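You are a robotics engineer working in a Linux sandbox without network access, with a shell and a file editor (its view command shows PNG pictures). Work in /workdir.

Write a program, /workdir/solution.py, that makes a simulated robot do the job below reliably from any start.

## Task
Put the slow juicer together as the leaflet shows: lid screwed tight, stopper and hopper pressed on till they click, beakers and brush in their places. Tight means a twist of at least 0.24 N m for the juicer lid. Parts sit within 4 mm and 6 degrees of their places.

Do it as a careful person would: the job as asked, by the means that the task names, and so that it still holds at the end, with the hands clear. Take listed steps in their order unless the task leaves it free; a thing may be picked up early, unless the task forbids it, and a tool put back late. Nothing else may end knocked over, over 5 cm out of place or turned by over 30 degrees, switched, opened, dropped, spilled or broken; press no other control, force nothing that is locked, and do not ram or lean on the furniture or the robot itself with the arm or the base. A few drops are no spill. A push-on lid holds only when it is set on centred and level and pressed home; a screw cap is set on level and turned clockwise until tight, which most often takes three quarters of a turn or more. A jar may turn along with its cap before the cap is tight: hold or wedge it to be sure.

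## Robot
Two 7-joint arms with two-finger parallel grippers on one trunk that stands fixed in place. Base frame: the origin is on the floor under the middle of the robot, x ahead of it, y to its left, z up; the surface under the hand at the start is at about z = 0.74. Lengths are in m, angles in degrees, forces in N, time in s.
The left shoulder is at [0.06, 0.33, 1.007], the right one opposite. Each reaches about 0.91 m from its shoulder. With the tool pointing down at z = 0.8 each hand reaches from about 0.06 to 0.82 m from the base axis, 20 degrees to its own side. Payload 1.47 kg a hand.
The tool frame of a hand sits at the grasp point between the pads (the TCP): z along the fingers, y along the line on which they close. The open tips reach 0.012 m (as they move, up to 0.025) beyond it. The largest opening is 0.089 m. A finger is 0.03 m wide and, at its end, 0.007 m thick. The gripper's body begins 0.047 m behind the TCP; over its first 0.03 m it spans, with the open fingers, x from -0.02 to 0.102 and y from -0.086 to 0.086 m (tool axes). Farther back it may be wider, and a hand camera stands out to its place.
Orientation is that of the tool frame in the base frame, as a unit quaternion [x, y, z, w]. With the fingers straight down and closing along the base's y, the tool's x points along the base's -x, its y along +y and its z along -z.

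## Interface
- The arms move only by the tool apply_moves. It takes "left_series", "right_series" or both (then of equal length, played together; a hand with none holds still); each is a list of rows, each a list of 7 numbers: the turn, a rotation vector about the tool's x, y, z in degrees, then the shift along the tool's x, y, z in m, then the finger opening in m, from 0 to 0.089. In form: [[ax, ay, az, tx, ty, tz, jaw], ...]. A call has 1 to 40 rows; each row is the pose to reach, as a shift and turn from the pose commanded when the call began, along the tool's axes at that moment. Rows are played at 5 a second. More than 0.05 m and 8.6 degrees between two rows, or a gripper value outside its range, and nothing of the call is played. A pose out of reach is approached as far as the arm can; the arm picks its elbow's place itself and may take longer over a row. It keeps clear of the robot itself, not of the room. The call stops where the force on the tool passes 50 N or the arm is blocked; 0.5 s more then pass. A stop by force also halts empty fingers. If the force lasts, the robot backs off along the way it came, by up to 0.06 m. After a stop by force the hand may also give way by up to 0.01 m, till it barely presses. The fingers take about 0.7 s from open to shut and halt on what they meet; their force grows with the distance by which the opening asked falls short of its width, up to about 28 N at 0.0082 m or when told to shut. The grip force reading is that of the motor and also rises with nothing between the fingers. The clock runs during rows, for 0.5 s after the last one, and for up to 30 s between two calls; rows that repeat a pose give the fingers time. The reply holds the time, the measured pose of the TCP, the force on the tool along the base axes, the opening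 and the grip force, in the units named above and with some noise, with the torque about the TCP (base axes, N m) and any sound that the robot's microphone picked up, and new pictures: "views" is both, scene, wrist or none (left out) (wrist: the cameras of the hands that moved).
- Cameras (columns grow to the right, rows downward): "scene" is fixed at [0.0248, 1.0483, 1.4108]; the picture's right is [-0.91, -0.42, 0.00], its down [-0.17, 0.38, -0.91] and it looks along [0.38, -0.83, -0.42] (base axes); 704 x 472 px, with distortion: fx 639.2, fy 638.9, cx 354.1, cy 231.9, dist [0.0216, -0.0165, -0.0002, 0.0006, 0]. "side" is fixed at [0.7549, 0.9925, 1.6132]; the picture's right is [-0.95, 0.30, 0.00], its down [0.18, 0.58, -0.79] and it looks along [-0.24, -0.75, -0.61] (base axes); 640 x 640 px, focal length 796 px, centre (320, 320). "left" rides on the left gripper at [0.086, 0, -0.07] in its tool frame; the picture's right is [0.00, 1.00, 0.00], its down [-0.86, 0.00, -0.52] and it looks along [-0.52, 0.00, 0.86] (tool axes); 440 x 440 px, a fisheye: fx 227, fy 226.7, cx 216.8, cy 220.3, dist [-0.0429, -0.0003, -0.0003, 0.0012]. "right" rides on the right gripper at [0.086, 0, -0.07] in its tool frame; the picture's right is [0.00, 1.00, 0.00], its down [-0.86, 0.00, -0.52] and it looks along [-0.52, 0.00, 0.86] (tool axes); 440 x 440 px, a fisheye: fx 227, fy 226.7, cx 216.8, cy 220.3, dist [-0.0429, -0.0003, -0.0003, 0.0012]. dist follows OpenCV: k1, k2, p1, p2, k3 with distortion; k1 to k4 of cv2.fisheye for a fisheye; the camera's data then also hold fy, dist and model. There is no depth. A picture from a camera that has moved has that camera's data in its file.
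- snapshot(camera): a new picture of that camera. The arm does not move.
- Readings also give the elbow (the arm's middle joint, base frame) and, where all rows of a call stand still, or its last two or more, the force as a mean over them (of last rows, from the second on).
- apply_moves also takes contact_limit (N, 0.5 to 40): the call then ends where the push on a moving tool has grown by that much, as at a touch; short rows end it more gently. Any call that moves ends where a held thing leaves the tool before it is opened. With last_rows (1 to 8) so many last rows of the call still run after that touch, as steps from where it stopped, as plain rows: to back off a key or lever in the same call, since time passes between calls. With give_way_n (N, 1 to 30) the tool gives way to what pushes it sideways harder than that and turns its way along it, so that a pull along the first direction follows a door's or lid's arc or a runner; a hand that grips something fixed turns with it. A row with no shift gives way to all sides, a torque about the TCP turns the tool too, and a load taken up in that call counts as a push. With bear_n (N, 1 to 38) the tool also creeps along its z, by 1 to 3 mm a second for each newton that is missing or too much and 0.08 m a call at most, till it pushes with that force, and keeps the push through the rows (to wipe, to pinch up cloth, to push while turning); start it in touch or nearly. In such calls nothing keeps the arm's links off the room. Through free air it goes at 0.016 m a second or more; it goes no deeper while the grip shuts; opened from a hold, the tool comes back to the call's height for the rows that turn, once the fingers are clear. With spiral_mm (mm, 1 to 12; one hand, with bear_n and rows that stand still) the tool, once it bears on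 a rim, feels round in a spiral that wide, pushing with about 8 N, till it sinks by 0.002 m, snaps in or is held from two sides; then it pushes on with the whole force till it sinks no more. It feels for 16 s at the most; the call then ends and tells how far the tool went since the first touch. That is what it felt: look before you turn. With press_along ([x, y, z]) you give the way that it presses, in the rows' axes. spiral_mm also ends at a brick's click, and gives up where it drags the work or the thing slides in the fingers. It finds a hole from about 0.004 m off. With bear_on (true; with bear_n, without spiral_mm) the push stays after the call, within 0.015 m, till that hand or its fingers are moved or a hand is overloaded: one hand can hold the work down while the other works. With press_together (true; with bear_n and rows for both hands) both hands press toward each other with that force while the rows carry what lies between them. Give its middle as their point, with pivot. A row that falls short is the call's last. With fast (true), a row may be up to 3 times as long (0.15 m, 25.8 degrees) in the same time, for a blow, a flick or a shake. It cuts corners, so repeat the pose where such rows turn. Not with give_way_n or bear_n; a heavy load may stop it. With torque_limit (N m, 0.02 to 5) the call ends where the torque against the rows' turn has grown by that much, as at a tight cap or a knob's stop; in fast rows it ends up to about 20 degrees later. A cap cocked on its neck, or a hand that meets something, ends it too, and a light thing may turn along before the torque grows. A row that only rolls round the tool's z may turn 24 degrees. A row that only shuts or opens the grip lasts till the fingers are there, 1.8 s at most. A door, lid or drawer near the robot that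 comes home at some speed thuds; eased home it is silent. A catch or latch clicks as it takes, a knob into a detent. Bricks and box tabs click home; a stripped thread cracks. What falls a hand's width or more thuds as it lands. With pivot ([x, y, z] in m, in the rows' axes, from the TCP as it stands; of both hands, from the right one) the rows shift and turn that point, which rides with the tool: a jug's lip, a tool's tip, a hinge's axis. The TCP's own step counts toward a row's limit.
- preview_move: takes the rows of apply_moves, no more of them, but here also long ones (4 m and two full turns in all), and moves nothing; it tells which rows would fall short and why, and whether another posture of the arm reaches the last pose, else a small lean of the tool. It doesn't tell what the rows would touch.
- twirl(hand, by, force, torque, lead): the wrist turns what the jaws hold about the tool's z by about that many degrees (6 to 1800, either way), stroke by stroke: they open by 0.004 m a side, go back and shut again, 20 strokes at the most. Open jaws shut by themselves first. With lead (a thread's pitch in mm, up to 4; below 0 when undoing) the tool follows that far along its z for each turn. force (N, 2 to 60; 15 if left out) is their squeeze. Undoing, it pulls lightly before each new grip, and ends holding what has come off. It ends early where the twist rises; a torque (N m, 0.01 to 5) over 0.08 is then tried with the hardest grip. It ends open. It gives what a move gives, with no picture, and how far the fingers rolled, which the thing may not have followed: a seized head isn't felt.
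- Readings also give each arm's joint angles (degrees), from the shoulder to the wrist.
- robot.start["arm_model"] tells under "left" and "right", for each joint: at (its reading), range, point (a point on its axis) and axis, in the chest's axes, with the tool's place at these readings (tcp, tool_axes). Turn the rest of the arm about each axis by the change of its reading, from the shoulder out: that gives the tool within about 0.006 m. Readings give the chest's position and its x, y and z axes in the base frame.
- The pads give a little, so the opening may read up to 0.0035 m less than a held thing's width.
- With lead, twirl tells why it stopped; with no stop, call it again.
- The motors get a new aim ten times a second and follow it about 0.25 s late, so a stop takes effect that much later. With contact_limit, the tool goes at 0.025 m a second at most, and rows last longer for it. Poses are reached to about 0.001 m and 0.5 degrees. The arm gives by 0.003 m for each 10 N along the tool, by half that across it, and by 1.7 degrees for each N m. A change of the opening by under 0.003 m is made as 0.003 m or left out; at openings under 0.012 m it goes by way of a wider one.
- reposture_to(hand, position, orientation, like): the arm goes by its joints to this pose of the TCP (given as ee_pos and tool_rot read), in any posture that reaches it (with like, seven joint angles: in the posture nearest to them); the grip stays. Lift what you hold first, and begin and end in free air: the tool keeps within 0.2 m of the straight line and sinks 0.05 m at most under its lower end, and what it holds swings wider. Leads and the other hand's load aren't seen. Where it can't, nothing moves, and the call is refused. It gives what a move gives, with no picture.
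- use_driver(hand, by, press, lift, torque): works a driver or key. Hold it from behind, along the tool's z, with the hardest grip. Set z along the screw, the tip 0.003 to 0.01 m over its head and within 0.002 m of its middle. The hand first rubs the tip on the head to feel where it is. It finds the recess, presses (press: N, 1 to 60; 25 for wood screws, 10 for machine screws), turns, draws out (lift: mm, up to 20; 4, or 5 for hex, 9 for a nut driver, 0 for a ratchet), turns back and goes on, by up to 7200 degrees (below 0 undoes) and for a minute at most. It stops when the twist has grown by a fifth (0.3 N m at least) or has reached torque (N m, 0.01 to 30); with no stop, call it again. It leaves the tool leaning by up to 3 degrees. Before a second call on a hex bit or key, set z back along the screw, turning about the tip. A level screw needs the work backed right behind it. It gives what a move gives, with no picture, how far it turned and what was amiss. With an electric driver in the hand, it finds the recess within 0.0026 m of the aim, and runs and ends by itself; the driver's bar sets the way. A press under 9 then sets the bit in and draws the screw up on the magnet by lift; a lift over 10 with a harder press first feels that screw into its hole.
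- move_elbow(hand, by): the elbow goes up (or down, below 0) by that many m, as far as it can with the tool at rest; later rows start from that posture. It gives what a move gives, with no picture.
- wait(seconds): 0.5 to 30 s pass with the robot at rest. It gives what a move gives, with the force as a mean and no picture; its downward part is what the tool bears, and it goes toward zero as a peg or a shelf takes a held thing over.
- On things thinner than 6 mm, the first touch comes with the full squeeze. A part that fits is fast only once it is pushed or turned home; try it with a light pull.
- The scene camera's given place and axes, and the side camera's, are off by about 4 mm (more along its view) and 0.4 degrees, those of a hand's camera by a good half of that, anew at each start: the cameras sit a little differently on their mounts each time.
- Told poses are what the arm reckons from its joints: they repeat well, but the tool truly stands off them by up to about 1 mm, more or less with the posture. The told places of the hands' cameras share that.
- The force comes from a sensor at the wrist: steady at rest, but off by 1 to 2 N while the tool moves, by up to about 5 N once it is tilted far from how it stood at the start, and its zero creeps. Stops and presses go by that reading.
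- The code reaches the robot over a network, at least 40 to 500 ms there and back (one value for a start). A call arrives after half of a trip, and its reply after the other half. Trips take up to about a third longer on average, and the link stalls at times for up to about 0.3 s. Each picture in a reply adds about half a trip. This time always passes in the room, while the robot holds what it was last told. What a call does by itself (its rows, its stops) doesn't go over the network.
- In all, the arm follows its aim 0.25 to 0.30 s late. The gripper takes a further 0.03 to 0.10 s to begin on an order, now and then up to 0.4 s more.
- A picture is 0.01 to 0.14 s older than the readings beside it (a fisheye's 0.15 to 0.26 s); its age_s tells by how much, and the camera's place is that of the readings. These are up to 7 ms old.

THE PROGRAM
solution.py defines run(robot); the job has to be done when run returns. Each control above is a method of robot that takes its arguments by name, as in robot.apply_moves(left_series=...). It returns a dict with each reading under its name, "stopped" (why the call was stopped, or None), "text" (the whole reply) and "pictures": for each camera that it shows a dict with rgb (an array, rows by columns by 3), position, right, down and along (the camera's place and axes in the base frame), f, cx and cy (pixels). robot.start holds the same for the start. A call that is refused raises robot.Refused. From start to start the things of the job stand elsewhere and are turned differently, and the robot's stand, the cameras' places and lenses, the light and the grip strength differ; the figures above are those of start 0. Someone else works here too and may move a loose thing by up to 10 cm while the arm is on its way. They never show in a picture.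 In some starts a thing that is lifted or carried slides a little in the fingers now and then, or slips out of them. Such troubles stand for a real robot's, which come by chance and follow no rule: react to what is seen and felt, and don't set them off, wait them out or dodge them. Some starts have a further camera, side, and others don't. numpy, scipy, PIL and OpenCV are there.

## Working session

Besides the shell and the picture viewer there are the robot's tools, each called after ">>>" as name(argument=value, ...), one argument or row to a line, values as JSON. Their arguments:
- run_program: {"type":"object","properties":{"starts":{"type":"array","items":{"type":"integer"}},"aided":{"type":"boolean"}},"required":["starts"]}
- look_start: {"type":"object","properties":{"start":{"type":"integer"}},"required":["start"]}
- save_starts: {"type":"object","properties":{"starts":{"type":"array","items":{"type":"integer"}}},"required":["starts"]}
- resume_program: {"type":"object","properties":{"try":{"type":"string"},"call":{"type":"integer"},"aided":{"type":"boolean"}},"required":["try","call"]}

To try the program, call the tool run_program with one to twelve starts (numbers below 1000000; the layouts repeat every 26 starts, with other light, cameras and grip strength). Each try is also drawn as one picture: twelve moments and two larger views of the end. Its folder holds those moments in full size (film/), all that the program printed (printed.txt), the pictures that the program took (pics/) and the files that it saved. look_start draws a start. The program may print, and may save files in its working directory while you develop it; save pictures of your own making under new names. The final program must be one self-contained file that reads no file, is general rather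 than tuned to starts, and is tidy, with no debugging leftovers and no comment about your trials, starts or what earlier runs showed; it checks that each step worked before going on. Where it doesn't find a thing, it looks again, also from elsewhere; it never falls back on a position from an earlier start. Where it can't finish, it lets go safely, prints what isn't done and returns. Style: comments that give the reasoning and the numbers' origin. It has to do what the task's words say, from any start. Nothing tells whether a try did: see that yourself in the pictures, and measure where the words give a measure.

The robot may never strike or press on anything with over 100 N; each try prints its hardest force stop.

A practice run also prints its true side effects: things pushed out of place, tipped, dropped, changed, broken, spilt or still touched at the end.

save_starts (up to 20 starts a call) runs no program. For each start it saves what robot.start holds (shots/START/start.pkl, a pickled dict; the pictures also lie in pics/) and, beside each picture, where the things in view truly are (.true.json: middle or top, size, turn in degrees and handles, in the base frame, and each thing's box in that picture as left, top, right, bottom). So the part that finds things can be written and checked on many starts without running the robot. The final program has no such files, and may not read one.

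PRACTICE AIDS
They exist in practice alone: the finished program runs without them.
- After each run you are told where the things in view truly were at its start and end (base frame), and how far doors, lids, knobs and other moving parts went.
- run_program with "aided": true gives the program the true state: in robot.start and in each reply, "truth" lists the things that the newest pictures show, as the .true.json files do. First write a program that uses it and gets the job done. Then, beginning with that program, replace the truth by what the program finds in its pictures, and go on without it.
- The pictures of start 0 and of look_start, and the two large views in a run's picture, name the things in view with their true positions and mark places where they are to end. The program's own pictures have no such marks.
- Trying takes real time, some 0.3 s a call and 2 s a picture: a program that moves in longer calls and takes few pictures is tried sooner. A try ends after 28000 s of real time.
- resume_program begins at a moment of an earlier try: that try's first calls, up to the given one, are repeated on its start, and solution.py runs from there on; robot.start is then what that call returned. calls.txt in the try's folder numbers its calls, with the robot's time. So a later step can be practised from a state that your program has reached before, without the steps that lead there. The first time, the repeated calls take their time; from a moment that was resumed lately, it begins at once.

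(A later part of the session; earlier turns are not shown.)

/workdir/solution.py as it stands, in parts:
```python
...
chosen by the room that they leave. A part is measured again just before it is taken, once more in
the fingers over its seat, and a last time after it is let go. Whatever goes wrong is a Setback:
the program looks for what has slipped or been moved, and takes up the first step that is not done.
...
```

View /workdir/runs/063_start442/film.png

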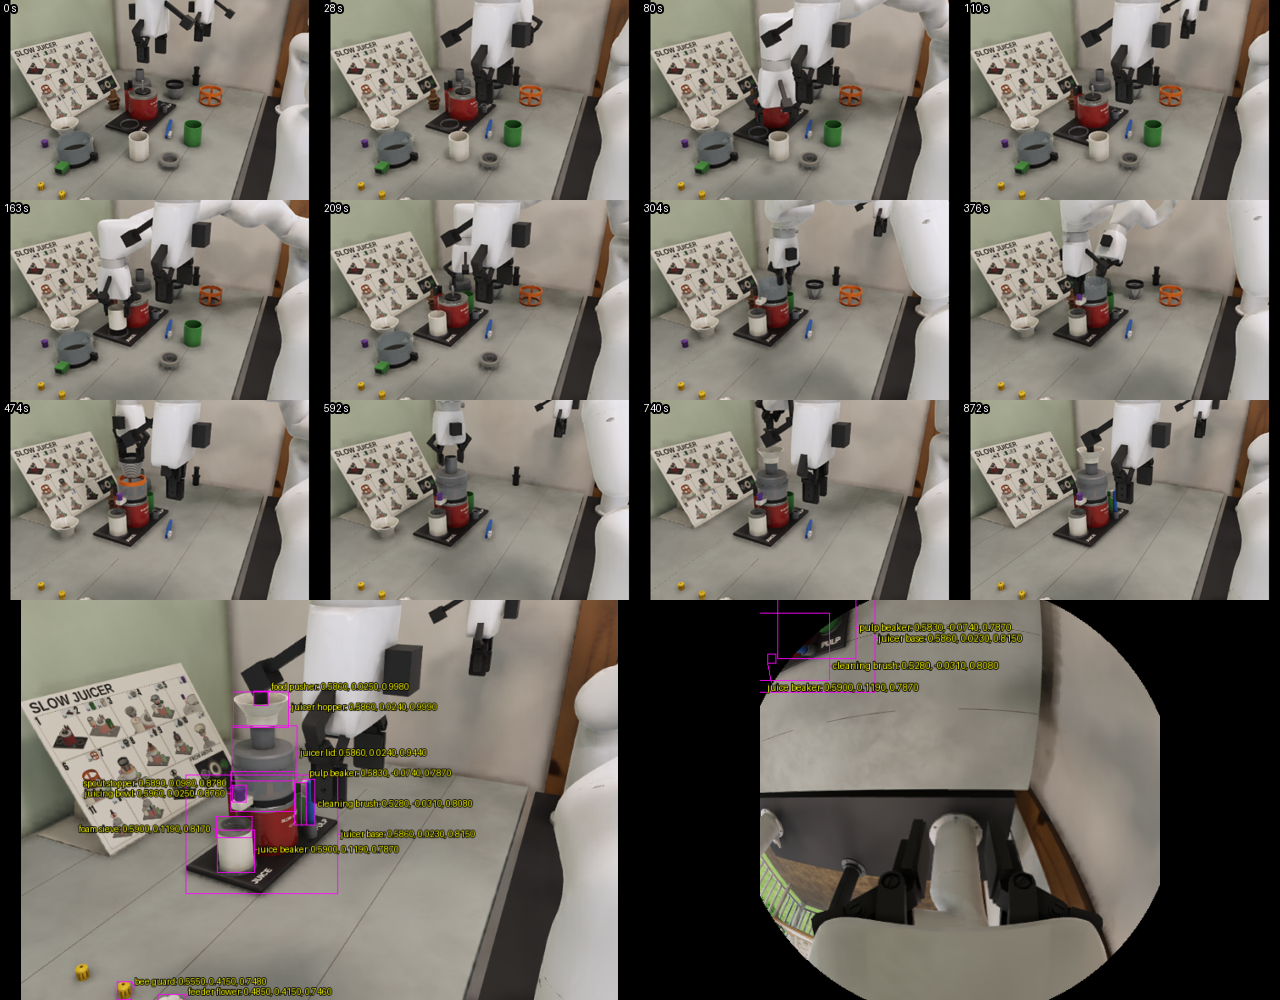

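```bash
cd /workdir; md5sum solution.py runs/06[234]_start*/solution.py | awk '{print $1}' | sort | uniq -c; grep -nE "open\(|pickle|truth|DEV|imread|imwrite|RESUME" solution.py; grep -n "print(" solution.py; awk 'length>100' solution.py | wc -l; for d in runs/06[234]_start*; do echo "${d##*start}: $(grep -v 'put together' $d/printed.txt | sed 's/Setback: //' | tr '\n' ';') $(grep -c 'put together' $d/printed.txt)"; done
```

```text
     19 451a6c64ca887c70a15e7a58f9a526cf
2436:            print(f"Setback: {setback}")
2464:        print(f"Not done: {undone}" if undone else "The juicer is put together.")
0
431:  1
432:  1
433: the fingers missed the juice beaker;the juice beaker is not where it was; 1
434: the fingers missed the pulp beaker;the pulp beaker is not where it was; 1
435: the pulp beaker is not where it was; 1
436: the spout stopper slipped out of the fingers;the spout stopper had to be drawn clear;the spout stopper had to be drawn clear;the spout stopper had to be drawn clear;the spout stopper had to be drawn clear;the strainer cone slipped out of the fingers; 1
437: the cleaning brush had to be drawn clear; 1
438: the fingers met something;the wiper frame is not where it was; 1
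439:  1
440: the food pusher slipped out of the fingers; 1
441: the pulp beaker slipped out of the fingers;the juicing bowl is not where it was; 1
442: the base is not where it was; 1
443: the juicer lid slipped out of the fingers; 1
444:  1
445:  1
446:  1
447: the spout stopper does not go down;the auger slipped out of the fingers; 1
448:  1
```

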